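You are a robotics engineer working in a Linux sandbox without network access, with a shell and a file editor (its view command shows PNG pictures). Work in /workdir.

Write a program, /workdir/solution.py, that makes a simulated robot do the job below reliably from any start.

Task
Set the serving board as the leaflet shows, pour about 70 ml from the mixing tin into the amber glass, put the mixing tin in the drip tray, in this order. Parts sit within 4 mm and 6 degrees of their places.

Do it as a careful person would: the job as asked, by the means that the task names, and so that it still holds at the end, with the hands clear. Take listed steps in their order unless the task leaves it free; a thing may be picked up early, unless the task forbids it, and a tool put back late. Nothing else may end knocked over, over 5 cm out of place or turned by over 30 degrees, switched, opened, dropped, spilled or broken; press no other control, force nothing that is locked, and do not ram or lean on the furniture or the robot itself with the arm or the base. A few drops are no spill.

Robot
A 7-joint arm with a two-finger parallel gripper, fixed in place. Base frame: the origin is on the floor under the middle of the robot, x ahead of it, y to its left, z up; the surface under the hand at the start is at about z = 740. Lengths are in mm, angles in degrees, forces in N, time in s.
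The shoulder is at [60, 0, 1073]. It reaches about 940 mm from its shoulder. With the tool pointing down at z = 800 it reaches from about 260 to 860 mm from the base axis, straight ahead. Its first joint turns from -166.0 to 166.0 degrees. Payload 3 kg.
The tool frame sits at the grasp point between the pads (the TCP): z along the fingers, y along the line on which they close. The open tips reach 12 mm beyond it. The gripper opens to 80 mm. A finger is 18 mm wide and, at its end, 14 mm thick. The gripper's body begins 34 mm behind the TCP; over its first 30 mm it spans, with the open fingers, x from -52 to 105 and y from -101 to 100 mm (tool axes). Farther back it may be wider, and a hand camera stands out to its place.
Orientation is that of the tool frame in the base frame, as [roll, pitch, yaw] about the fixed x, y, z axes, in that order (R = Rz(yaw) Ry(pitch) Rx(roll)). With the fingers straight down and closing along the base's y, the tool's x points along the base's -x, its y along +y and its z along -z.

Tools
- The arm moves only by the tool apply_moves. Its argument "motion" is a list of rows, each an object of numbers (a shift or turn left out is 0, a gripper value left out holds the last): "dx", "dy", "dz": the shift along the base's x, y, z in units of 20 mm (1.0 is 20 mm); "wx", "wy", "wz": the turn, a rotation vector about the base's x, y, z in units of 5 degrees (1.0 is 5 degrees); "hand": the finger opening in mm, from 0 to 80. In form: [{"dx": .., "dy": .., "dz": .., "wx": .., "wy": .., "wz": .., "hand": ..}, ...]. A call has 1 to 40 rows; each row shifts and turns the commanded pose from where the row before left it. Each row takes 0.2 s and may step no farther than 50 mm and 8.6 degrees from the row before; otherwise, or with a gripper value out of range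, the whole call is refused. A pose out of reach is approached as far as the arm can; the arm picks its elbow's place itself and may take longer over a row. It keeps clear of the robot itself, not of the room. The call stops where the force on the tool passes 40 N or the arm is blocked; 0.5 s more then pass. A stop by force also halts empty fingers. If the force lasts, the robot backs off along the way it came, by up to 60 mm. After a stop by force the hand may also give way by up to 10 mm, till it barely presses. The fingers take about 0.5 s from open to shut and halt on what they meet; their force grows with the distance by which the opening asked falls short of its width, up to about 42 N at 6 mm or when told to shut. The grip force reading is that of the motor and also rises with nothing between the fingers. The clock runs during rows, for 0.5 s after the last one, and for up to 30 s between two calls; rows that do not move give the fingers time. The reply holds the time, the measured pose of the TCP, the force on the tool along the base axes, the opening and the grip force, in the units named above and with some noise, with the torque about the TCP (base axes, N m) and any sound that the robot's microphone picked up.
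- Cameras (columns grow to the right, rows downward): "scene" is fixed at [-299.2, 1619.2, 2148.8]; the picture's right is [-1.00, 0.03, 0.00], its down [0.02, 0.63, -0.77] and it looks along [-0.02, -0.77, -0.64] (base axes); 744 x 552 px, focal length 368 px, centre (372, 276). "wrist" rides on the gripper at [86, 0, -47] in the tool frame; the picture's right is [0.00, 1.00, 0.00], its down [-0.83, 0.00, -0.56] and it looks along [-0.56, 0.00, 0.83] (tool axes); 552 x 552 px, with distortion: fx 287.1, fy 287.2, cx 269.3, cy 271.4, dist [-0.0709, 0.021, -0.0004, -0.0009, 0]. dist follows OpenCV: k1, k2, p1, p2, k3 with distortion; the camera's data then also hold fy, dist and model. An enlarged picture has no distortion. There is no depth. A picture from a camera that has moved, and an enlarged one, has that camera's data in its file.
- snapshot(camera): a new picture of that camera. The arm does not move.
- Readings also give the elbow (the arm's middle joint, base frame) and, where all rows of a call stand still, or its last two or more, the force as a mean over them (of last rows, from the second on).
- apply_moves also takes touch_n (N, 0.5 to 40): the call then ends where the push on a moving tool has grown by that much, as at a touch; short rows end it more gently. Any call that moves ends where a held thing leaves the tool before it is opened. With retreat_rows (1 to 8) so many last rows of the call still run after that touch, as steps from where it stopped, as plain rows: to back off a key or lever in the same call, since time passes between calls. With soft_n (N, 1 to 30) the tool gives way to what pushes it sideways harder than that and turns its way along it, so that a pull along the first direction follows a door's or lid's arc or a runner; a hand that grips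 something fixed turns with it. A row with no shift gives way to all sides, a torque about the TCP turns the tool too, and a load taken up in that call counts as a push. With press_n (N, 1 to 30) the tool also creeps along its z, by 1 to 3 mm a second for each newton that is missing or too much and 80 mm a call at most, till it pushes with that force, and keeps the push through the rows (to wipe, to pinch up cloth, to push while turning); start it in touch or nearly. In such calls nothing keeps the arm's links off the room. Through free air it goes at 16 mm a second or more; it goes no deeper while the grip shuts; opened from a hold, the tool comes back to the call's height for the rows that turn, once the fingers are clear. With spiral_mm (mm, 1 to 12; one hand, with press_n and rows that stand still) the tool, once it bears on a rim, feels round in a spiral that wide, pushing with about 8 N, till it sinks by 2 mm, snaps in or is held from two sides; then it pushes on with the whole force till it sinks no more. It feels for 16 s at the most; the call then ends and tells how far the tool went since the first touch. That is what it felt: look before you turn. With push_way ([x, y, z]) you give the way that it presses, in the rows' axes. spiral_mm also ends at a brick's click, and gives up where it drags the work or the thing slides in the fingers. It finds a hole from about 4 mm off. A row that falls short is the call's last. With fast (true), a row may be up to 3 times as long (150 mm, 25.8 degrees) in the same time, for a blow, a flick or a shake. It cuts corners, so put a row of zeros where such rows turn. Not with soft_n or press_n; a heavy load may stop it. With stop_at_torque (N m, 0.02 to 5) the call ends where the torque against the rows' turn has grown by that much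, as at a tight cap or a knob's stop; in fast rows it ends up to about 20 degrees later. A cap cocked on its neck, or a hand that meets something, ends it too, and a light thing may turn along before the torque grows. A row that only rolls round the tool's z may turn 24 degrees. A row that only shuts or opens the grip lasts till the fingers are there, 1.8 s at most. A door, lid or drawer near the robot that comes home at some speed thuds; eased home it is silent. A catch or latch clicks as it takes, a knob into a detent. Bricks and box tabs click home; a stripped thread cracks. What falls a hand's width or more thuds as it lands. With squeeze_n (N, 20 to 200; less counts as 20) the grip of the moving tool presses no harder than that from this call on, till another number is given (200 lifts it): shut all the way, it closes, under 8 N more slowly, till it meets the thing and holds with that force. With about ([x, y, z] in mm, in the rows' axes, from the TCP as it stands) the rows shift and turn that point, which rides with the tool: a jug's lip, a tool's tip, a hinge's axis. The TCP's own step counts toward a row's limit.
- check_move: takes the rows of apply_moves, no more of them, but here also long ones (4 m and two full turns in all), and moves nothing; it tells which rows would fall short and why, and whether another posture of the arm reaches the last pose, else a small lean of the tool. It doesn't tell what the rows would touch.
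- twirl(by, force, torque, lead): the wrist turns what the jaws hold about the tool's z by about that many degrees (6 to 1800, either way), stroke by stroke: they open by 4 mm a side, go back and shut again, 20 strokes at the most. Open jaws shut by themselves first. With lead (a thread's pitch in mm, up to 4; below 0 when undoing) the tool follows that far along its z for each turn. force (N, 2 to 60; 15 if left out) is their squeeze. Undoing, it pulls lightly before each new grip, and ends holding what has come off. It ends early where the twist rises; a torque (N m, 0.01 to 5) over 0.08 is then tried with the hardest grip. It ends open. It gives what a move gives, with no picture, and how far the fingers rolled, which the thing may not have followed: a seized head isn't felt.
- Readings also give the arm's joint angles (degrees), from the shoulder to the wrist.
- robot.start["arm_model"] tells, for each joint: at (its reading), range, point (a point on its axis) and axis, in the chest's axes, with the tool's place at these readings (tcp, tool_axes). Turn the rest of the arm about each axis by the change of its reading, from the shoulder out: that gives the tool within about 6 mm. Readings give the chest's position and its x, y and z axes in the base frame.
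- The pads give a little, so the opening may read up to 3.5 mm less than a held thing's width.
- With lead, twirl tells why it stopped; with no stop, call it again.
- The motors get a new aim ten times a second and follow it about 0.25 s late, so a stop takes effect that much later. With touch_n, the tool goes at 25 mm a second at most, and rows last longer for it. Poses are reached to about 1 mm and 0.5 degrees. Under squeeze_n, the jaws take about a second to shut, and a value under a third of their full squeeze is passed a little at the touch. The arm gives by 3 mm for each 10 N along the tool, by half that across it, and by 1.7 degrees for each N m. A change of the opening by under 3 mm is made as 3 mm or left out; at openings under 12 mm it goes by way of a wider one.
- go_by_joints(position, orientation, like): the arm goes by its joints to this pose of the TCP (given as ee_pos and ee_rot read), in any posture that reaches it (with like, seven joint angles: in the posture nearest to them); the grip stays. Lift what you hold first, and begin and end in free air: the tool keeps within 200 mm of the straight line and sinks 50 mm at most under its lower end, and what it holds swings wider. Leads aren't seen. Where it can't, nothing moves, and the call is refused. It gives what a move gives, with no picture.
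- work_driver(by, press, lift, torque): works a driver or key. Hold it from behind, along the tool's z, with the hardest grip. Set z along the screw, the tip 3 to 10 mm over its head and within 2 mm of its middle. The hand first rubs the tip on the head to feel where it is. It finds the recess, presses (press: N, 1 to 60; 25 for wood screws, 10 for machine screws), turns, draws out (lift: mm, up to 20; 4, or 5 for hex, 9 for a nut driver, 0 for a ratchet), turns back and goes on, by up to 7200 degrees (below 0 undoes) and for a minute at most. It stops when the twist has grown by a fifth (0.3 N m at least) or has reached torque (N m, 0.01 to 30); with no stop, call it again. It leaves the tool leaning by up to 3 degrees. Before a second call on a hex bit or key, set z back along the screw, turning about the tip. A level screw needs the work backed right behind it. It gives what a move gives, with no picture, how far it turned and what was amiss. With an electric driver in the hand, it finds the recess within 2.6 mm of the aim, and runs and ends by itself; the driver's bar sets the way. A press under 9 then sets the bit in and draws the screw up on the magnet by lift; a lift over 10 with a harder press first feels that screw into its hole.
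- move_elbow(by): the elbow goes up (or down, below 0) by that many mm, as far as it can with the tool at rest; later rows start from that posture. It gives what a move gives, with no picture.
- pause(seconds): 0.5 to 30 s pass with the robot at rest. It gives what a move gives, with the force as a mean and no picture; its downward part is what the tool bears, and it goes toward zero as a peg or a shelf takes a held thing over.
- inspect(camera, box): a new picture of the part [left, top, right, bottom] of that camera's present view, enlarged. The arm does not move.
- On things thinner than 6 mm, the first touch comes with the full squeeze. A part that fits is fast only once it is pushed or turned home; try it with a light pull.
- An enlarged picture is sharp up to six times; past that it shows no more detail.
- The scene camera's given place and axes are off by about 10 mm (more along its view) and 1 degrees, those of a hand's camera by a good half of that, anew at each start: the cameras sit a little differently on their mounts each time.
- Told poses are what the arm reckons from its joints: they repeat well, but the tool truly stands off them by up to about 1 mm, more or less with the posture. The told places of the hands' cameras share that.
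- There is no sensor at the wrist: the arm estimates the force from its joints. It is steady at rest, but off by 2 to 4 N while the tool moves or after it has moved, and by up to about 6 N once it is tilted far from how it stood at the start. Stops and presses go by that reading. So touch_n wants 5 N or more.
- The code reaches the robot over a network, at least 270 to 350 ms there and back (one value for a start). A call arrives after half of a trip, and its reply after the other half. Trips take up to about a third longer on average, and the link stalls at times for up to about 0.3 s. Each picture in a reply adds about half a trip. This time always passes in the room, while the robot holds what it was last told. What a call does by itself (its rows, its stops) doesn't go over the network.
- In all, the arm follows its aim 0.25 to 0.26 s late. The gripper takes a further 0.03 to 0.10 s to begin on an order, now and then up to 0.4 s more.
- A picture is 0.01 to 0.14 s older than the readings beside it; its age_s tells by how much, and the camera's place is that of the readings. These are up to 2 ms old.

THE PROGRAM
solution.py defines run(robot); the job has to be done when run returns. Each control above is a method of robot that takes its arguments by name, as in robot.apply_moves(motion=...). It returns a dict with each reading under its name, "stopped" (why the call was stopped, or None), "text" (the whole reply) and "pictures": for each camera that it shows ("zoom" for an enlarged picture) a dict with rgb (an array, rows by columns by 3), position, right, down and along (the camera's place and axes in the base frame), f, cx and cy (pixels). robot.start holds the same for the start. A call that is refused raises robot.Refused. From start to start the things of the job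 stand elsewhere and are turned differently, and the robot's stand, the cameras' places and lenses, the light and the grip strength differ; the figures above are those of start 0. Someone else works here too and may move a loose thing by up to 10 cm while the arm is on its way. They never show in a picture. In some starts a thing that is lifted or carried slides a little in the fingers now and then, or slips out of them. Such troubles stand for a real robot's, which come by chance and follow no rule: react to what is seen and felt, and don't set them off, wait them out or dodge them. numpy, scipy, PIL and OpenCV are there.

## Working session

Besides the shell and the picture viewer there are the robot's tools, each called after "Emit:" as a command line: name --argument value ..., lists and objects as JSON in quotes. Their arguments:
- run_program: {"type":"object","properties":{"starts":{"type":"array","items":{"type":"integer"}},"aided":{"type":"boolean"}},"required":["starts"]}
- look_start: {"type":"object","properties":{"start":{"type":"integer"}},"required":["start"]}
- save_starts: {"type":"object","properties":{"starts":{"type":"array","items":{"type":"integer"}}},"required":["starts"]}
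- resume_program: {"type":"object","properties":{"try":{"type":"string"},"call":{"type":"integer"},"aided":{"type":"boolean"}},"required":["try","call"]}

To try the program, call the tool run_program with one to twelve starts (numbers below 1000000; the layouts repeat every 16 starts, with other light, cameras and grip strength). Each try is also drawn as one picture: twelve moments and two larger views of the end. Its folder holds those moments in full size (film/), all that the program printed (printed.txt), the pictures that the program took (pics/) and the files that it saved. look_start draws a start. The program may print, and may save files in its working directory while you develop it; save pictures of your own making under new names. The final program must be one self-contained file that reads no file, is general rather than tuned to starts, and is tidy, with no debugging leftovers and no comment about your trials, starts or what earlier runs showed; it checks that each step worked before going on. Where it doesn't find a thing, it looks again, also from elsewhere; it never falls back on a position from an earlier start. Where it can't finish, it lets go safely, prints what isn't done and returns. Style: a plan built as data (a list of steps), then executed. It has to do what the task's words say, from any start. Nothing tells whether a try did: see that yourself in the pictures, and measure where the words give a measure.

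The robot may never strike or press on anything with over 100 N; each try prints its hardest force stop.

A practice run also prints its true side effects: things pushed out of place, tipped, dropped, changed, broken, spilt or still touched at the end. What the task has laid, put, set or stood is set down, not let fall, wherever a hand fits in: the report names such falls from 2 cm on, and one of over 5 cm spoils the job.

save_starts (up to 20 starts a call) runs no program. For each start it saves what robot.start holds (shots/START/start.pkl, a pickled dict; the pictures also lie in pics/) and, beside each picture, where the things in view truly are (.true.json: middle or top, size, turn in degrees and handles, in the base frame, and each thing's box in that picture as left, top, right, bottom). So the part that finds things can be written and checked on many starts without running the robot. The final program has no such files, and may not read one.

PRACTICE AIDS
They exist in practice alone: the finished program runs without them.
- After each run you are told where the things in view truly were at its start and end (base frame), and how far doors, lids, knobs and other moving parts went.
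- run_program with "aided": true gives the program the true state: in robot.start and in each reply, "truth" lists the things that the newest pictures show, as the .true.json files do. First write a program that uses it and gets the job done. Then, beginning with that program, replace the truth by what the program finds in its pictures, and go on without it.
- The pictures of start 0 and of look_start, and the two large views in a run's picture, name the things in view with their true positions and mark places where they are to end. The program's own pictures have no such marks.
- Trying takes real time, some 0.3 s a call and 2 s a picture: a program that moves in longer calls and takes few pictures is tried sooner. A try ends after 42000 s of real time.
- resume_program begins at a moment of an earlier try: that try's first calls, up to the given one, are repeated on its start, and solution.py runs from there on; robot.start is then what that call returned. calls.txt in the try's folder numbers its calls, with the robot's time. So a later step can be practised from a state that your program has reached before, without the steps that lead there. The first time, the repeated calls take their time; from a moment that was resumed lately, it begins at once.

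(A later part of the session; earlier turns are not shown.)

```bash
cd /workdir && ls -la . src dev runs | head -120
```

```text
.:
total 56
drwxr-xr-x  8 agent agent  4096 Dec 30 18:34 .
drwxr-xr-x 22 root  root   4096 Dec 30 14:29 ..
drwxr-xr-x  2 agent agent  4096 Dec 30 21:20 dev
drwxr-xr-x  2 agent agent  4096 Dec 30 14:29 pics
drwxr-xr-x 35 agent agent  4096 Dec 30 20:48 runs
drwxr-xr-x 18 agent agent  4096 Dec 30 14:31 shots
-rw-r--r--  1 agent agent 20040 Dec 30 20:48 solution.py
drwxr-xr-x  2 agent agent  4096 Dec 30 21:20 src
drwxr-xr-x  3 agent agent  4096 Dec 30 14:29 start0

dev:
total 21120
drwxr-xr-x 2 agent agent    4096 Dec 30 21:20 .
drwxr-xr-x 8 agent agent    4096 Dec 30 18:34 ..
-rw-r--r-- 1 agent agent    3195 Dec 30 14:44 cal0.py
-rw-r--r-- 1 agent agent    1795 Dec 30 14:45 cal1.py
-rw-r--r-- 1 agent agent     487 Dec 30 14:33 cams.py
-rw-r--r-- 1 agent agent     441 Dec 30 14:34 cat.py
-rw-r--r-- 1 agent agent    3191 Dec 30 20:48 collect.py
-rw-r--r-- 1 agent agent     704 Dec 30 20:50 data.py
-rw-r--r-- 1 agent agent    1706 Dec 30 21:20 find_test.py
-rw-r--r-- 1 agent agent     709 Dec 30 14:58 hand.py
-rw-r--r-- 1 agent agent    1302 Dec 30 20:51 lib.py
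-rw-r--r-- 1 agent agent 3227359 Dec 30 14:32 m0.png
-rw-r--r-- 1 agent agent 3293827 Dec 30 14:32 m1.png
-rw-r--r-- 1 agent agent 3410648 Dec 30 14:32 m2.png
-rw-r--r-- 1 agent agent 3155678 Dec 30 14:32 m3.png
-rw-r--r-- 1 agent agent    2818 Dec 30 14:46 meas.py
-rw-r--r-- 1 agent agent    1838 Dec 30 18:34 meas2.py
-rw-r--r-- 1 agent agent    8310 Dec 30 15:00 mech.py
-rw-r--r-- 1 agent agent    5762 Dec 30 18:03 mech2.py
-rw-r--r-- 1 agent agent    1879 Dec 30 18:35 mech3.py
-rw-r--r-- 1 agent agent    1054 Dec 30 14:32 mont.py
-rw-r--r-- 1 agent agent     715 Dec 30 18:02 show.py
-rw-r--r-- 1 agent agent     526 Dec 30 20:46 t1.py
-rw-r--r-- 1 agent agent     399 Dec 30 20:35 truth.py
-rw-r--r-- 1 agent agent 1389500 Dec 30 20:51 v.png
-rw-r--r-- 1 agent agent 2581972 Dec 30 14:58 v1.png
-rw-r--r-- 1 agent agent  969855 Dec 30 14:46 v2.png
-rw-r--r-- 1 agent agent 3488830 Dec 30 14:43 v3.png

runs:
total 140
drwxr-xr-x 35 agent agent 4096 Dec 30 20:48 .
drwxr-xr-x  8 agent agent 4096 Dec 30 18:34 ..
drwxr-xr-x  4 agent agent 4096 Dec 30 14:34 002_start0
drwxr-xr-x  4 agent agent 4096 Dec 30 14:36 003_start0
drwxr-xr-x  4 agent agent 4096 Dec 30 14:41 004_start0
drwxr-xr-x  4 agent agent 4096 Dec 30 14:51 005_start0
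drwxr-xr-x  4 agent agent 4096 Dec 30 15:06 006_start1
drwxr-xr-x  4 agent agent 4096 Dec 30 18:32 007_start1
drwxr-xr-x  4 agent agent 4096 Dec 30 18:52 008_start1
drwxr-xr-x  4 agent agent 4096 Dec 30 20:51 009_start0
drwxr-xr-x  4 agent agent 4096 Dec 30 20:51 009_start2
drwxr-xr-x  4 agent agent 4096 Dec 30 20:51 009_start3
drwxr-xr-x  4 agent agent 4096 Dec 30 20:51 009_start7
drwxr-xr-x  4 agent agent 4096 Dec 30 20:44 010_start17
drwxr-xr-x  4 agent agent 4096 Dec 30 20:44 010_start20
drwxr-xr-x  4 agent agent 4096 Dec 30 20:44 010_start21
drwxr-xr-x  4 agent agent 4096 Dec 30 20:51 010_start22
drwxr-xr-x  4 agent agent 4096 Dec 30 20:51 010_start24
drwxr-xr-x  4 agent agent 4096 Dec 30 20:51 010_start25
drwxr-xr-x  4 agent agent 4096 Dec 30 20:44 010_start26
drwxr-xr-x  4 agent agent 4096 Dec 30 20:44 010_start27
drwxr-xr-x  4 agent agent 4096 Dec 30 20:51 010_start28
drwxr-xr-x  4 agent agent 4096 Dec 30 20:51 010_start29
drwxr-xr-x  4 agent agent 4096 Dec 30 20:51 010_start30
drwxr-xr-x  4 agent agent 4096 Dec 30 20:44 010_start31
drwxr-xr-x  4 agent agent 4096 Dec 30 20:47 011_start17
drwxr-xr-x  4 agent agent 4096 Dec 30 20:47 011_start31
drwxr-xr-x  4 agent agent 4096 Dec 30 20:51 012_start17
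drwxr-xr-x  4 agent agent 4096 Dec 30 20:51 012_start19
drwxr-xr-x  4 agent agent 4096 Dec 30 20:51 012_start20
drwxr-xr-x  4 agent agent 4096 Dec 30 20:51 012_start21
drwxr-xr-x  4 agent agent 4096 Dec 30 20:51 012_start26
drwxr-xr-x  4 agent agent 4096 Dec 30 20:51 012_start27
drwxr-xr-x  4 agent agent 4096 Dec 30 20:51 012_start31
drwxr-xr-x  4 agent agent 4096 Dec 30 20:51 012_start38

src:
total 52
drwxr-xr-x 2 agent agent  4096 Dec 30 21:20 .
drwxr-xr-x 8 agent agent  4096 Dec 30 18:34 ..
-rw-r--r-- 1 agent agent  2816 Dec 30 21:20 10_base.py
-rw-r--r-- 1 agent agent 10019 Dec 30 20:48 20_arm.py
-rw-r--r-- 1 agent agent  4686 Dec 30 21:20 30_room.py
-rw-r--r-- 1 agent agent  6627 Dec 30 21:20 40_view.py
-rw-r--r-- 1 agent agent  8499 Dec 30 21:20 50_find.py
```

```bash
cd /workdir && cat src/10_base.py src/20_arm.py
```

```text
"""Sets the serving board, pours a measure from the mixing tin and puts the tin in the drip tray.

Lengths are in mm, angles in degrees and volumes in ml, all in the robot's base frame.
"""
import itertools
from dataclasses import dataclass, replace

import cv2
import numpy as np
from scipy.ndimage import gaussian_filter1d
from scipy.optimize import brentq, least_squares
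from scipy.spatial.transform import Rotation

# ---------------------------------------------------------------------------------------------
# The parts
# ---------------------------------------------------------------------------------------------

TABLE = 740.0
BOARD_SIZE, BOARD_HEIGHT, RECESS_DEPTH = (260.0, 105.0), 24.0, 12.0
RECESSES = {"end recess": ((-80.0, 10.0), 29.8),
            "middle recess": ((20.0, 10.0), 29.8),
            "small recess": ((93.0, 10.0), 22.9)}
LABEL_AT, LABEL_SIZE = (20.0, -37.5), (40.0, 14.0)
ICE_TRAY_SIZE, ICE_TRAY_HEIGHT = (125.0, 185.0), 9.0
DRIP_TRAY_SIZE, DRIP_TRAY_HEIGHT = (110.0, 110.0), 12.0
TRAY_FLOOR = 4.0
ICE, ICE_PITCH = 29.0, 60.0
# Round things are given by their radii and heights.
GLASS, GLASS_BORE, GLASS_HEIGHT, GLASS_FLOOR = 29.0, 26.5, 140.0, 12.0
TIN, TIN_FOOT, TIN_HEIGHT = 28.0, 24.0, 125.0
TIN_BORE, TIN_FOOT_BORE, TIN_DEPTH = 26.9, 22.9, 123.0
LIME, LIME_HEIGHT = 26.0, 23.0
STRAINER, STRAINER_MOUTH, STRAINER_HEIGHT, STRAINER_BAND = 29.0, 23.5, 45.0, 14.5

UP = np.array([0.0, 0.0, 1.0])


class Trouble(Exception):
    """A step cannot be carried on as planned."""


def level(azimuth):
    """Level unit vectors toward the given azimuths."""
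    a = np.radians(azimuth)
    return np.stack([np.cos(a), np.sin(a), np.zeros_like(a)], -1)


def azimuth_of(vector):
    vector = np.asarray(vector)
    return np.degrees(np.arctan2(vector[..., 1], vector[..., 0]))


def wrap(angle, period=360.0):
    return (angle + period / 2) % period - period / 2


def apart(a, b):
    """Level distance between two points."""
    return float(np.hypot(a[0] - b[0], a[1] - b[1]))


def at_height(point, z):
    return np.array([point[0], point[1], z], float)


def turned(yaw, tilt):
    """The axes of things that are turned by `yaw` and tilted that way by `tilt`."""
    yaw, tilt = np.broadcast_arrays(np.asarray(yaw, float), np.radians(tilt))
    ahead, cos, sin = level(yaw), np.cos(tilt)[..., None], np.sin(tilt)[..., None]
    return np.stack([ahead * cos - UP * sin, level(yaw + 90), ahead * sin + UP * cos], -2)


@dataclass
class Thing:
    """Where a thing is: the middle of its top face or rim, its turn and its tilt."""
    top: np.ndarray
    yaw: float = 0.0
    tilt: float = 0.0
    score: float = 0.0

    def points(self, offsets):
        """Points given in the thing's own axes."""
        return self.top + np.asarray(offsets, float) @ turned(self.yaw, self.tilt)
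# ---------------------------------------------------------------------------------------------
# The arm
# ---------------------------------------------------------------------------------------------

OPEN = 80.0
TIP = 12.0
CAMERA_AT = np.array([85.7, 0.0, -46.6])
CAMERA_LEAN = 34.2
MAST, MAST_BERTH = np.array([-150.0, 180.0]), 150.0


def tool_axes(heading, lean, roll=0.0):
    """Tool frames. From pointing down with the camera toward `heading`, the tool leans that way
    by `lean`, and then rolls about the heading."""
    angles = np.stack(np.broadcast_arrays(heading, roll, np.negative(lean)), -1)
    turns = Rotation.from_euler("ZXY", angles.reshape(-1, 3), degrees=True).as_matrix()
    return turns.reshape(angles.shape + (3,)) * [1, -1, -1]


@dataclass
class Pose:
    point: np.ndarray
    heading: float
    lean: float
    roll: float = 0.0

    @property
    def axes(self):
        return tool_axes(self.heading, self.lean, self.roll)

    def shifted(self, by):
        return replace(self, point=self.point + by)

    def raised_to(self, z):
        return replace(self, point=at_height(self.point, z))


class Linkage:
    """The arm's joints, to tell beforehand how easily poses are reached."""

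    def __init__(self, start):
        model = start["arm_model"]
        chest, turn = np.array(start["chest position"]), np.array(start["chest axes"])
        self.zero, self.range = np.array(model["at"]), np.array(model["range"])
        self.points = chest + np.array(model["point"]) @ turn
        self.axes = np.array(model["axis"]) @ turn
        self.axes /= np.linalg.norm(self.axes, axis=1, keepdims=True)
        self.tcp = chest + np.array(model["tcp"]) @ turn
        self.tool = (np.array(model["tool_axes"]) @ turn).T
        self.shoulder = self.points[0]

    def bearing(self, point):
        return azimuth_of(point - self.shoulder)

    def unwound(self, point, heading):
        """The heading as a number on the stretch that the last joint can turn through."""
        middle = self.bearing(point) + 180 - self.range[6].mean()
        return middle + wrap(heading - middle)

    def forward(self, angles):
        turn, shift = np.tile(np.eye(3), (len(angles), 1, 1)), np.zeros((len(angles), 3))
        points, axes = [], []
        for point, axis, change in zip(self.points, self.axes, np.radians(angles - self.zero).T):
            points.append(turn @ point + shift)
            axes.append(turn @ axis)
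            turn = turn @ Rotation.from_rotvec(change[:, None] * axis).as_matrix()
            shift = points[-1] - turn @ point
        return turn @ self.tcp + shift, turn @ self.tool, np.stack(points, 1), np.stack(axes, 1)

    def at_reach(self, points, reach):
        """The points, brought to the given level distance from the shoulder."""
        outward = (points - self.shoulder) * [1, 1, 0]
        return points - outward + reach * level(azimuth_of(outward))

    def solve(self, points, headings, leans, rolls=0.0):
        """For each pose: the degrees left before a stop or a stretch, and points of the forearm."""
        bearing, near = self.bearing(points), self.at_reach(points, 550.0)
        angles = np.tile([0.0, 15.0, 0.0, 105.0, 0.0, 60.0, 0.0], (len(points), 1))
        angles[:, 0], angles[:, 6] = bearing, bearing + 180 - self.unwound(points, headings)
        for count in range(-2, 20):
            first, second = np.clip([count / 8, count / 6 - 1], 0, 1)
            goal = tool_axes(headings, first * leans, second * rolls)
            tcp, tool, joints, axes = self.forward(angles)
            twist = Rotation.from_matrix(goal @ tool.transpose(0, 2, 1)).as_rotvec()
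            error = np.hstack([near + second * (points - near) - tcp, 300 * twist])
            jacobian = np.concatenate([np.cross(axes, tcp[:, None] - joints), 300 * axes], 2)
            jacobian[:, 2] *= 0.3
            normal = jacobian.transpose(0, 2, 1) @ jacobian + 400 * np.eye(6)
            step = np.degrees(jacobian @ np.linalg.solve(normal, error[..., None]))[..., 0]
            step[:, 2] *= 0.3
            angles += step / np.maximum(1, abs(step).max(1, keepdims=True) / 25)
            angles[:, 3] = np.maximum(angles[:, 3], 33)
        shares = np.linspace(0, 1, 7)[:, None]
        forearm = joints[:, 4, None] + shares * (joints[:, 3] - joints[:, 4])[:, None]
        from_mast = np.linalg.norm(forearm[..., :2] - MAST, axis=2).min(1) - MAST_BERTH
        to_stops = np.minimum(angles - self.range[:, 0], self.range[:, 1] - angles).min(1)
        ease = np.min([to_stops, angles[:, 3] - 36, angles[:, 5], from_mast / 2], 0)
        return np.where(np.linalg.norm(error, axis=1) < 3, ease, -90), forearm

    def ease(self, poses):
        """The least ease of reach among the poses."""
        columns = zip(*((p.point, p.heading, p.lean, p.roll) for p in poses))
        return self.solve(*map(np.array, columns))[0].min()


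class Arm:
    """Moves the tool along straight, eased lines and keeps the latest readings."""

    def __init__(self, robot):
        self.robot, self.linkage, self.reading = robot, Linkage(robot.start), robot.start
        self.aim = self.measured()

    def measured(self):
        turn = Rotation.from_euler("xyz", self.reading["ee_rot"], degrees=True)
        return np.array(self.reading["ee_pos"], float), turn.as_matrix()

    def as_pose(self, point, axes):
        heading, roll, lean = Rotation.from_matrix(axes * [1, -1, -1]).as_euler("ZXY", True)
        return Pose(point, heading, -lean, roll)

    @property
    def pose(self):
        return self.as_pose(*self.aim)

    @property
    def point(self):
        return self.measured()[0]

    @property
    def opening(self):
        return self.reading["opening"]

    def line(self, start, goal, speed, spin):
        turn = self.linkage.unwound(goal.point, goal.heading)
        turn -= self.linkage.unwound(start.point, start.heading)
        way, tip, roll = goal.point - start.point, goal.lean - start.lean, goal.roll - start.roll
        seconds = max(np.linalg.norm(way) / speed, np.linalg.norm([turn, tip, roll]) / spin)
        count = max(1, int(np.ceil(seconds * 5 * np.pi / 2)))
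        shares = (1 - np.cos(np.pi * np.arange(1, count + 1) / count)) / 2
        return [Pose(start.point + s * way, start.heading + s * turn, start.lean + s * tip,
                     start.roll + s * roll) for s in shares]

    def follow(self, poses, **options):
        """Runs through the poses, one row each. Returns why it stopped early, or None."""
        for first in range(0, len(poses), 40):
            rows, (point, axes) = [], self.aim
            for pose in poses[first:first + 40]:
                turn = Rotation.from_matrix(pose.axes @ axes.T).as_rotvec(degrees=True)
                values = np.r_[(pose.point - point) / 20, turn / 5].tolist()
                rows.append(dict(zip(("dx", "dy", "dz", "wx", "wy", "wz"), values)))
                point, axes = pose.point, pose.axes
            self.reading = self.robot.apply_moves(motion=rows, **options)
            self.aim = point, axes
            if self.reading["stopped"] or np.linalg.norm(self.point - point) > 5:
                self.aim = self.measured()
                return self.reading["stopped"] or "the arm fell short"
        return None

    def path(self, stops, speed, spin):
        return [pose for leg in zip(stops, stops[1:]) for pose in self.line(*leg, speed, spin)]

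    def move(self, *goals, speed=230.0, spin=40.0):
        """Moves through free air, by way of each of the goals."""
        stopped = self.follow(self.path([self.pose, *goals], speed, spin))
        if stopped:
            raise Trouble(f"a move ended early ({stopped})")

    def route(self, start, goal):
        """Stops between two poses, so that the hand turns where it has room to."""
        wanted = min(12.0, self.linkage.ease([start, goal]) - 3)
        routes = [[]]
        for reach in (600.0, 520.0):
            first, last = (replace(end, point=self.linkage.at_reach(end.point, reach))
                           for end in (start, goal))
            upright = [replace(end, lean=min(start.lean, goal.lean, key=abs))
                       for end in (first, last)]
            routes += [[first, last], [*upright, last], [first, *upright]]
        eases = []
        for stops in routes:
            eases.append(self.linkage.ease(self.path([start, *stops, goal], 400.0, 70.0)))
            if eases[-1] >= wanted:
                break
        return routes[int(np.argmax(eases))]

    def travel(self, goal, height, **pace):
        """Goes up to at least `height`, across, and straight down to the goal."""
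        start, end = (p.raised_to(max(height, p.point[2])) for p in (self.pose, goal))
        self.move(start, *self.route(start, end), end, goal, **pace)

    def settle(self, goal):
        """Takes out what the arm lags behind its aim."""
        self.move(goal)
        for _ in range(2):
            miss = goal.point - self.point
            if np.hypot(*miss[:2]) < 0.35:
                break
            self.follow([self.pose.shifted(miss)])

    def feel_down(self, z, step=4.0, force=6.0):
        """Sinks to the height z. Returns whether it touched something on the way."""
        here = self.pose
        count = max(1, int(np.ceil((here.point[2] - z) / step)))
        heights = np.linspace(here.point[2], z, count + 1)[1:]
        return self.follow([here.raised_to(h) for h in heights], touch_n=force) is not None

    def press_down(self, force, spiral, seconds=1.0):
        rows = [{"dz": 0.0}] * int(seconds * 5)
        self.reading = self.robot.apply_moves(motion=rows, press_n=force, spiral_mm=spiral,
                                              push_way=[0.0, 0.0, -1.0])
        self.aim = self.measured()

    def grip(self, opening, **options):
        self.reading = self.robot.apply_moves(motion=[{"hand": float(opening)}], **options)

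    def wait(self, seconds):
        self.reading = self.robot.pause(seconds=seconds)
```

```bash
cd /workdir && cat src/30_room.py src/40_view.py src/50_find.py
```

```text
# ---------------------------------------------------------------------------------------------
# Room for the hand
# ---------------------------------------------------------------------------------------------

def box_skin(xs, ys, zs, pitch=14.0):
    """Points over the surface of a box."""
    ticks = [np.linspace(a, b, int(np.ceil((b - a) / pitch)) + 1) for a, b in (xs, ys, zs)]
    grid = np.stack(np.meshgrid(*ticks), -1).reshape(-1, 3)
    return grid[((grid == grid.min(0)) | (grid == grid.max(0))).any(1)]


HAND_SKIN = np.vstack([box_skin((-22, 22), (-103, 103), (-60, -34)),
                       box_skin((-27, 27), (-104, 104), (-111, -70), 28.0),
                       box_skin((-53, -30), (-17, 17), (-84, -47)),
                       box_skin((79, 108), (-14, 14), (-85, -52)),
                       box_skin((30, 79), (-6, 6), (-98, -72), 26.0),
                       box_skin((-38, 38), (-90, -44), (-150, -113), 26.0)])


def finger_skin(opening):
    half = opening / 2
    one = np.vstack([box_skin((-9, 9), (half, half + 15), (-6, TIP), 9.0),
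                     box_skin((-11, 11), (half + 10, half + 27), (-34, -18))])
    return np.vstack([one, one * [1, -1, 1]])


def hand_bodies(opening):
    """The parts of the hand that its camera sees, as convex bodies."""
    half = opening / 2
    pad = box_skin((-10, 10), (half - 1, half + 16), (-7, TIP + 1))
    link = np.vstack([box_skin((-10, 10), (half + 6, half + 18), (-8, 4)),
                      box_skin((-12, 12), (half + 14, half + 34), (-36, -30))])
    root = box_skin((-12, 12), (half + 2, half + 30), (-36, -26))
    fingers = [part * [1, side, 1] for part in (pad, link, root) for side in (1, -1)]
    return fingers + [box_skin((-22, 22), (-104, 104), (-60, -33), 60.0)]


class HeightMap:
    """How high the table is built over, on a level grid."""
    CELL, HALF = 2.0, 620.0

    def __init__(self, middle):
        self.corner, self.size = np.array(middle[:2]) - self.HALF, int(2 * self.HALF / self.CELL)
        self.heights = np.zeros((self.size, self.size), np.float32)

    def cells(self, points):
        cells = np.rint((np.asarray(points)[..., :2] - self.corner) / self.CELL)
        return np.clip(cells, 0, self.size - 1).astype(np.int32)

    def points(self, z):
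        x, y = np.meshgrid(*(start + self.CELL * np.arange(self.size) for start in self.corner))
        return np.stack([x, y, np.full_like(x, z)], -1)

    def covered(self, outline):
        mask = np.zeros(self.heights.shape, np.uint8)
        return cv2.fillConvexPoly(mask, cv2.convexHull(self.cells(outline)), 1) > 0

    def build(self, mask, z):
        self.heights[mask] = np.maximum(self.heights[mask], z)

    def clearance(self, points):
        """The distance from each point to the nearest thing on the table."""
        cells = self.cells(points)
        index, nearest = cells[..., 1] * self.size + cells[..., 0], np.float32(200.0 ** 2)
        z = points[..., 2].astype(np.float32)
        for top in np.unique(self.heights)[1:]:
            free = (self.heights < top).astype(np.uint8)
            beside = cv2.distanceTransform(free, cv2.DIST_L2, 5).ravel() * self.CELL
            nearest = np.minimum(nearest, beside[index] ** 2 + np.maximum(z - top, 0) ** 2)
        return np.sqrt(nearest)


def rate_poses(linkage, room, points, headings, leans, opening, lift_to, load=None):
    """Rates poses that are come to from above, by free room and by ease of reach.

    The rating is below zero where a pose is unfit. `load` holds points of a thing in the hand.
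    """
    shape = np.broadcast_shapes(np.shape(points)[:-1], np.shape(headings), np.shape(leans))
    points = np.broadcast_to(points, shape + (3,)).reshape(-1, 3)
    headings, leans = (np.broadcast_to(a, shape).ravel() for a in (headings, leans))
    ease, forearm = linkage.solve(points, headings, leans)
    lifted = np.c_[points[:, :2], np.maximum(points[:, 2], lift_to)]
    ease = np.minimum(ease, linkage.solve(lifted, headings, leans)[0])
    axes = tool_axes(headings, leans).transpose(0, 2, 1)
    body = HAND_SKIN if load is None else np.vstack([HAND_SKIN, load])
    skin = points[:, None] + np.vstack([body, finger_skin(opening)]) @ axes
    wrist = points[:, None] + np.outer([-140, -180, -220, -260], UP) @ axes
    radii = np.r_[np.zeros(skin.shape[1]), np.full(4, 50.0), np.full(7, 80.0)]
    free = (room.clearance(np.concatenate([skin, wrist, forearm], 1)) - radii).min(1)
    free = np.minimum(free, skin[:, :len(body), 2].min(1) - TABLE - DRIP_TRAY_HEIGHT)
    rating = np.minimum(free - 2, 1.5 * (ease - 2))
    return (np.minimum(rating, 14) + 0.15 * np.clip(rating - 14, 0, 40)).reshape(shape)



# ---------------------------------------------------------------------------------------------
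# Pictures
# ---------------------------------------------------------------------------------------------

class View:
    """A picture from the hand's camera, freed of distortion.

    `hiding` holds the corners of convex bodies that ride with the hand and block the view.
    """

    def __init__(self, picture, hiding, mount):
        told = np.array([[picture["f"], 0, picture["cx"] - 0.5],
                         [0, picture.get("fy", picture["f"]), picture["cy"] - 0.5], [0, 0, 1]])
        self.f, self.centre, self.rgb = float(picture["f"]), told[:2, 2], picture["rgb"]
        if "dist" in picture:
            ideal = told.copy()
            ideal[1, 1] = self.f
            maps = cv2.initUndistortRectifyMap(told, np.array(picture["dist"]), None, ideal,
                                               self.rgb.shape[1::-1], cv2.CV_32FC1)
            self.rgb = cv2.remap(self.rgb, *maps, cv2.INTER_CUBIC, None, cv2.BORDER_REPLICATE)
        axes = np.array([picture["right"], picture["down"], picture["along"]]).T
        self.told = np.array(picture["position"], float), Rotation.from_matrix(axes).as_matrix()
        self.hiding, self.fields = hiding, {}
        self.logs = np.log(self.rgb.astype(np.float32) + 12)
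        soft = cv2.GaussianBlur(self.logs, (0, 0), 1.0)
        self.hue = soft[..., :2] - soft[..., 1:]
        self.remount(mount)

    def placed(self, mount):
        """The camera's place and axes, if it sits off its told place by this shift and turn."""
        eye, axes = self.told
        return eye + axes @ mount[:3], axes @ Rotation.from_rotvec(mount[3:], True).as_matrix()

    def remount(self, mount):
        self.eye, self.axes = self.placed(mount)
        clear = np.zeros(self.rgb.shape[:2], np.uint8)
        clear[3:-3, 3:-3] = 1
        for corners in self.hiding:
            cv2.fillConvexPoly(clear, cv2.convexHull(self.pixels(corners).astype(np.int32)), 0)
        self.clear = cv2.erode(clear, np.ones((5, 5), np.uint8)).astype(np.float32)

    def local(self, points):
        return (points - self.eye).astype(np.float32) @ self.axes.astype(np.float32)

    def pixels(self, points):
        local = self.local(points)
        return local[..., :2] * (self.f / np.maximum(local[..., 2:], 5)) + self.centre

    def rays(self, pixels):
        return np.c_[(pixels - self.centre) / self.f, np.ones(len(pixels))]

    @staticmethod
    def sample(layer, pixels):
        """What a layer of the picture holds at these pixels, and zero outside it."""
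        flat = pixels.reshape(-1, 2).astype(np.float32)
        rows = np.resize(flat, (len(flat) // 1024 + 1, 1024, 2))
        values = cv2.remap(layer, rows, None, cv2.INTER_LINEAR).reshape(-1, *layer.shape[2:])
        return values[:len(flat)].reshape(pixels.shape[:-1] + layer.shape[2:])

    def edges(self, blur):
        """How plainly an edge runs through each pixel, as a vector at twice its normal's angle."""
        blur = max(0.8, 2 ** (round(2 * np.log2(blur)) / 2))
        if blur not in self.fields:
            soft = cv2.GaussianBlur(self.logs, (0, 0), max(0.6, 0.4 * blur))
            gy, gx = np.gradient(soft, axis=(0, 1))
            tensor = np.stack([gx * gx - gy * gy, 2 * gx * gy, gx * gx + gy * gy], -1).sum(2)
            tensor = cv2.GaussianBlur(tensor, (0, 0), 0.8 * blur)
            energy = tensor[..., 2]
            usual = 2 * np.percentile(energy, 25) + 0.2 * cv2.GaussianBlur(energy, (0, 0), 2 * blur)
            self.fields[blur] = tensor[..., :2] / (0.8 * energy + usual + 1e-7)[..., None]
        return self.fields[blur]

    def edge_along(self, points, tangents, blur):
        """How well the picture's edges run along the tangents, and whether the points show."""
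        local, way = self.local(points), tangents @ self.axes.astype(np.float32)
        slope = local[..., :2] / np.maximum(local[..., 2:], 5)
        pixels, way = slope * self.f + self.centre, way[..., :2] - slope * way[..., 2:]
        field = self.sample(self.edges(blur), pixels)
        dx, dy = way[..., 0], way[..., 1]
        along = (field[..., 0] * (dy * dy - dx * dx) - field[..., 1] * 2 * dx * dy)
        return along / (dx * dx + dy * dy + 1e-9), self.sample(self.clear, pixels)

    def hue_like(self, points, hue):
        """How like the given hue the picture is at the points, and whether they show."""
        if hue not in self.fields:
            middle, spread = np.array(hue, np.float32).reshape(2, 2)
            like = 1 / (1 + (((self.hue - middle) / spread) ** 2).sum(2) ** 2)
            burnt_out = (self.rgb[..., 1] > 248) & (middle[1] > 0.3)
            self.fields[hue] = np.maximum(like, np.float32(0.7) * burnt_out)
        pixels = self.pixels(points)
        return self.sample(self.fields[hue], pixels), self.sample(self.clear, pixels)


def fit_mount(views):
    """How the camera sits off its told place, from the marks that the views have in common."""
    sift, marks = cv2.SIFT_create(2000, contrastThreshold=0.02, enable_precise_upscale=True), []
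    for view in views:
        grey = cv2.cvtColor(view.rgb, cv2.COLOR_RGB2GRAY)
        spots, looks = sift.detectAndCompute(grey, view.clear.astype(np.uint8))
        if len(spots) > 20:
            marks.append((view, view.rays(np.array([spot.pt for spot in spots])), looks))
    pairs = []
    for (one, rays, looks), (other, other_rays, other_looks) in itertools.combinations(marks, 2):
        same = np.array([(best.queryIdx, best.trainIdx)
                         for best, rival in cv2.BFMatcher().knnMatch(looks, other_looks, k=2)
                         if best.distance < 0.75 * rival.distance])
        if len(same) >= 10:
            pairs.append((one, other, rays[same[:, 0]], other_rays[same[:, 1]]))
    if len(pairs) < 4:
        raise Trouble("the pictures have too little in common to set the camera by")

    def misses(mount):
        result = []
        for one, other, rays, other_rays in pairs:
            (eye, axes), (other_eye, other_axes) = one.placed(mount), other.placed(mount)
            lines = np.cross(other_eye - eye, other_rays @ other_axes.T) @ axes
            other_lines = np.cross(other_eye - eye, rays @ axes.T) @ other_axes
            slope = np.linalg.norm(np.c_[lines[:, :2], other_lines[:, :2]], axis=1)
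            result.append(one.f * (lines * rays).sum(1) / slope)
        return np.concatenate(result)

    mount = np.zeros(6)
    for scale in (4.0, 1.5, 0.5):
        mount = least_squares(misses, mount, loss="cauchy", f_scale=scale).x
    return mount

# ---------------------------------------------------------------------------------------------
# Finding things
# ---------------------------------------------------------------------------------------------

def circle(radius, z=0.0, count=24, weight=1.0, at=(0.0, 0.0)):
    """A line of a thing: rows of a point, the tangent there, and the weight it has."""
    around = (np.arange(count) + 0.618 * radius) * 360.0 / count
    return np.c_[radius * level(around) + [*at, z], level(around + 90), np.full(count, weight)]


def rectangle(size, z=0.0, count=6, weight=1.0, at=(0.0, 0.0), share=0.8):
    sides, along = [], share * np.linspace(-1, 1, count)[:, None]
    for azimuth in (0.0, 90.0, 180.0, 270.0):
        points = (level(azimuth) + along * level(azimuth + 90)) * [*size, 0] / 2 + [*at, z]
        sides.append(np.c_[points, np.tile([*level(azimuth + 90), weight], (count, 1))])
    return np.vstack(sides)


def patch(inner, outer, z=0.0):
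    """Spots where a thing shows its hue, and spots around it where it does not."""
    return np.vstack([circle(inner / 2, z, 4), circle(inner, z, 6), circle(outer, z, 8, -0.5)])


def prism(*lines):
    return np.vstack(lines)[:, :3]


@dataclass
class Kind:
    """What a kind of thing looks like, in its own axes from the middle of its top."""
    height: float
    body: np.ndarray
    lines: tuple
    spots: np.ndarray
    hue: tuple
    period: float = 0.0
    toppled: tuple = ()


def glass(hue):
    return Kind(GLASS_HEIGHT, prism(circle(GLASS), circle(GLASS, -GLASS_HEIGHT)),
                (circle(GLASS), circle(GLASS_BORE)), patch(18, 75, -50), hue)


def tray(size, height, hue, period):
    body = prism(*(rectangle(size, z, 2, share=1) for z in (0, -height)))
    lines = (rectangle(size, -1, 8), rectangle(np.subtract(size, 9), -3, 8, 0.3))
    return Kind(height, body, lines, patch(0.4 * min(size), 0.75 * max(size)), hue, period)


# Hues are log(red / green) and log(green / blue), followed by the spread of each.
TABLE_HUE, GREY = (-0.13, 0.17, 0.08, 0.13), (0.0, 0.01, 0.08, 0.11)
KINDS = {
    "recess": Kind(BOARD_HEIGHT, None, (circle(RECESSES["end recess"][1]),), patch(20, 90),
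                   (0.19, 0.16, 0.1, 0.12)),
    "board": Kind(BOARD_HEIGHT,
                  prism(*(rectangle(BOARD_SIZE, z, 2, share=1) for z in (0, -BOARD_HEIGHT))),
                  (np.vstack([circle(radius, at=at) for at, radius in RECESSES.values()]),
                   rectangle(BOARD_SIZE, count=8), rectangle(LABEL_SIZE, count=3, at=LABEL_AT)),
                  np.vstack([rectangle((26, 5), count=2, at=LABEL_AT),
                             rectangle((64, 26), count=2, weight=-0.5, at=LABEL_AT)]),
                  (0.2, 0.7, 0.3, 0.4), 360.0),
    "drip tray": tray(DRIP_TRAY_SIZE, DRIP_TRAY_HEIGHT, (0.9, 0.06, 0.4, 0.25), 90.0),
    "ice tray": tray(ICE_TRAY_SIZE, ICE_TRAY_HEIGHT, GREY, 180.0),
    "amber glass": glass((0.33, 0.8, 0.25, 0.4)),
    "mixing tin": Kind(TIN_HEIGHT, prism(circle(TIN), circle(TIN_FOOT, -TIN_HEIGHT)),
                       (circle(TIN), circle(TIN_BORE)), patch(18, 75, -10), (0.03, 0.1, 0.07, 0.2)),
    "soda glass": glass((-0.07, 0.11, 0.1, 0.12)),
    "lime": Kind(LIME_HEIGHT, prism(circle(LIME), circle(0.7 * LIME, -LIME_HEIGHT)),
                 (circle(LIME, count=36),), patch(19, 38), (-0.03, 0.45, 0.09, 0.25)),
    "strainer": Kind(STRAINER_HEIGHT,
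                     prism(circle(STRAINER), circle(STRAINER, -STRAINER_BAND),
                           circle(4, -STRAINER_HEIGHT)),
                     (circle(STRAINER), circle(STRAINER_MOUTH), circle(STRAINER + 5, weight=-0.4)),
                     patch(14, 48, -6), GREY, toppled=(32.0, 51.5)),
    "ice": Kind(ICE, prism(*(rectangle((ICE, ICE), z, 2, share=1) for z in (0, -ICE))),
                (rectangle((ICE - 2, ICE - 2), -1, 4, share=0.7),
                 rectangle((ICE + 9, ICE + 9), -1, 2, -0.5, share=0.5)),
                patch(9, 50), GREY, 90.0),
}


def weighed(views, poses, marks, read):
    """The weighted mean of what `read` finds at the marks, for each of a thing's poses.

    A pose is a row of x, y, z, yaw and tilt. Marks that do not show count a little against it.
    """
    result, weights = [], marks[:, 6].astype(np.float32)
    whole = np.maximum(weights, 0)
    for part in np.array_split(poses, len(poses) * len(marks) // 200000 + 1):
        axes = turned(part[:, 3], part[:, 4]).astype(np.float32)
        points = part[:, None, :3] + marks[:, :3].astype(np.float32) @ axes
        tangents = marks[:, 3:6].astype(np.float32) @ axes
        found, shown = 0, 0
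        for view in views:
            values, clear = read(view, points, tangents)
            found, shown = found + (values * clear) @ weights, shown + clear @ whole
        result.append(found / (0.8 * shown + 0.2 * len(views) * whole.sum()))
    return np.concatenate(result)


def line_score(views, poses, lines, blur):
    def read(view, points, tangents):
        distance = np.linalg.norm(points[len(points) // 2, 0] - view.eye)
        return view.edge_along(points, tangents, blur * view.f / distance)
    return weighed(views, poses, lines, read)


def hue_score(views, poses, kind):
    return weighed(views, poses, kind.spots, lambda view, at, _: view.hue_like(at, kind.hue))


def spread(poses, *offsets):
    """Each pose with every mix of the offsets to x, y, z, yaw and tilt."""
    mixes = np.stack(np.meshgrid(*offsets, indexing="ij"), -1).reshape(-1, 5)
    return (np.reshape(poses, (-1, 1, 5)) + mixes).reshape(-1, 5)


def distinct(poses, scores, count, gap):
    """The best poses that lie at least `gap` apart."""
    chosen, scores = [], scores.copy()
    while len(chosen) < count and len(scores) and scores.max() > -np.inf:
        chosen.append(poses[scores.argmax()])
        scores[np.hypot(*(poses[:, :2] - chosen[-1][:2]).T) < gap] = -np.inf
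    return chosen


def refine(views, kind, pose, blurs=(2.0, 1.0), free_height=False):
    """Shifts and turns a pose till the thing's lines lie best on the pictures' edges."""
    lines = np.vstack(kind.lines)
    lever = np.radians(np.linalg.norm(lines[:, :2], axis=1).max())
    free = np.array([1, 1, free_height, bool(kind.period or pose[4]) / lever, bool(pose[4]) / lever])
    for blur in blurs:
        for step in (blur, blur / 2, blur / 4):
            for _ in range(4):
                near = spread(pose, *([0, -step * f, step * f] if f else [0] for f in free))
                scores = line_score(views, near, lines, blur)
                pose = near[scores.argmax()]
                if scores.argmax() == 0:
                    break
    score = scores.max() + 0.4 * hue_score(views, pose[None], kind)[0]
    return Thing(pose[:3], wrap(pose[3]), pose[4], float(score))


def candidates(views, kind, floor, count=5):
    """The likeliest places of a thing that rests on one of the floor points, best first."""
    things = []
    for height, tilt in [(kind.height, 0.0), kind.toppled][:1 + bool(kind.toppled)]:
        poses = np.c_[floor + height * UP, np.zeros((len(floor), 2))]
        hues, period = hue_score(views, poses, kind), 360.0 if tilt else kind.period
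        if period:
            keep = np.argsort(-hues)[:1200]
            yaws = np.arange(0, period, 20.0 if tilt else 5.0)
            poses, hues = spread(poses[keep], 0, 0, 0, yaws, tilt), np.repeat(hues[keep], len(yaws))
        scores = line_score(views, poses, kind.lines[0][::2], 2.0) + 0.4 * hues
        things += [refine(views, kind, pose) for pose in distinct(poses, scores, count, 12.0)]
    return sorted(things, key=lambda thing: -thing.score)


def find_board(views, floor):
    """The board, by trying each round hollow as one of its large recesses."""
    kind, poses = KINDS["board"], []
    yaws = np.arange(0, 360, 2.0)
    for hollow in candidates(views, KINDS["recess"], floor, 8):
        for name in ("end recess", "middle recess"):
            tops = hollow.top - np.r_[RECESSES[name][0], 0] @ turned(yaws, 0.0)
            poses.append(np.c_[tops, yaws, 0 * yaws])
    poses = np.vstack(poses)
    scores = line_score(views, poses, np.vstack(kind.lines), 2.0)
    return refine(views, kind, poses[np.argmax(scores + 0.4 * hue_score(views, poses, kind))])


def table_points(middle, radius, pitch=3.0):
    ticks = np.arange(-radius, radius + pitch, pitch)
    offsets = np.stack(np.meshgrid(ticks, ticks, 0.0), -1).reshape(-1, 3)
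    return at_height(middle, TABLE) + offsets[np.linalg.norm(offsets, axis=1) <= radius]
```

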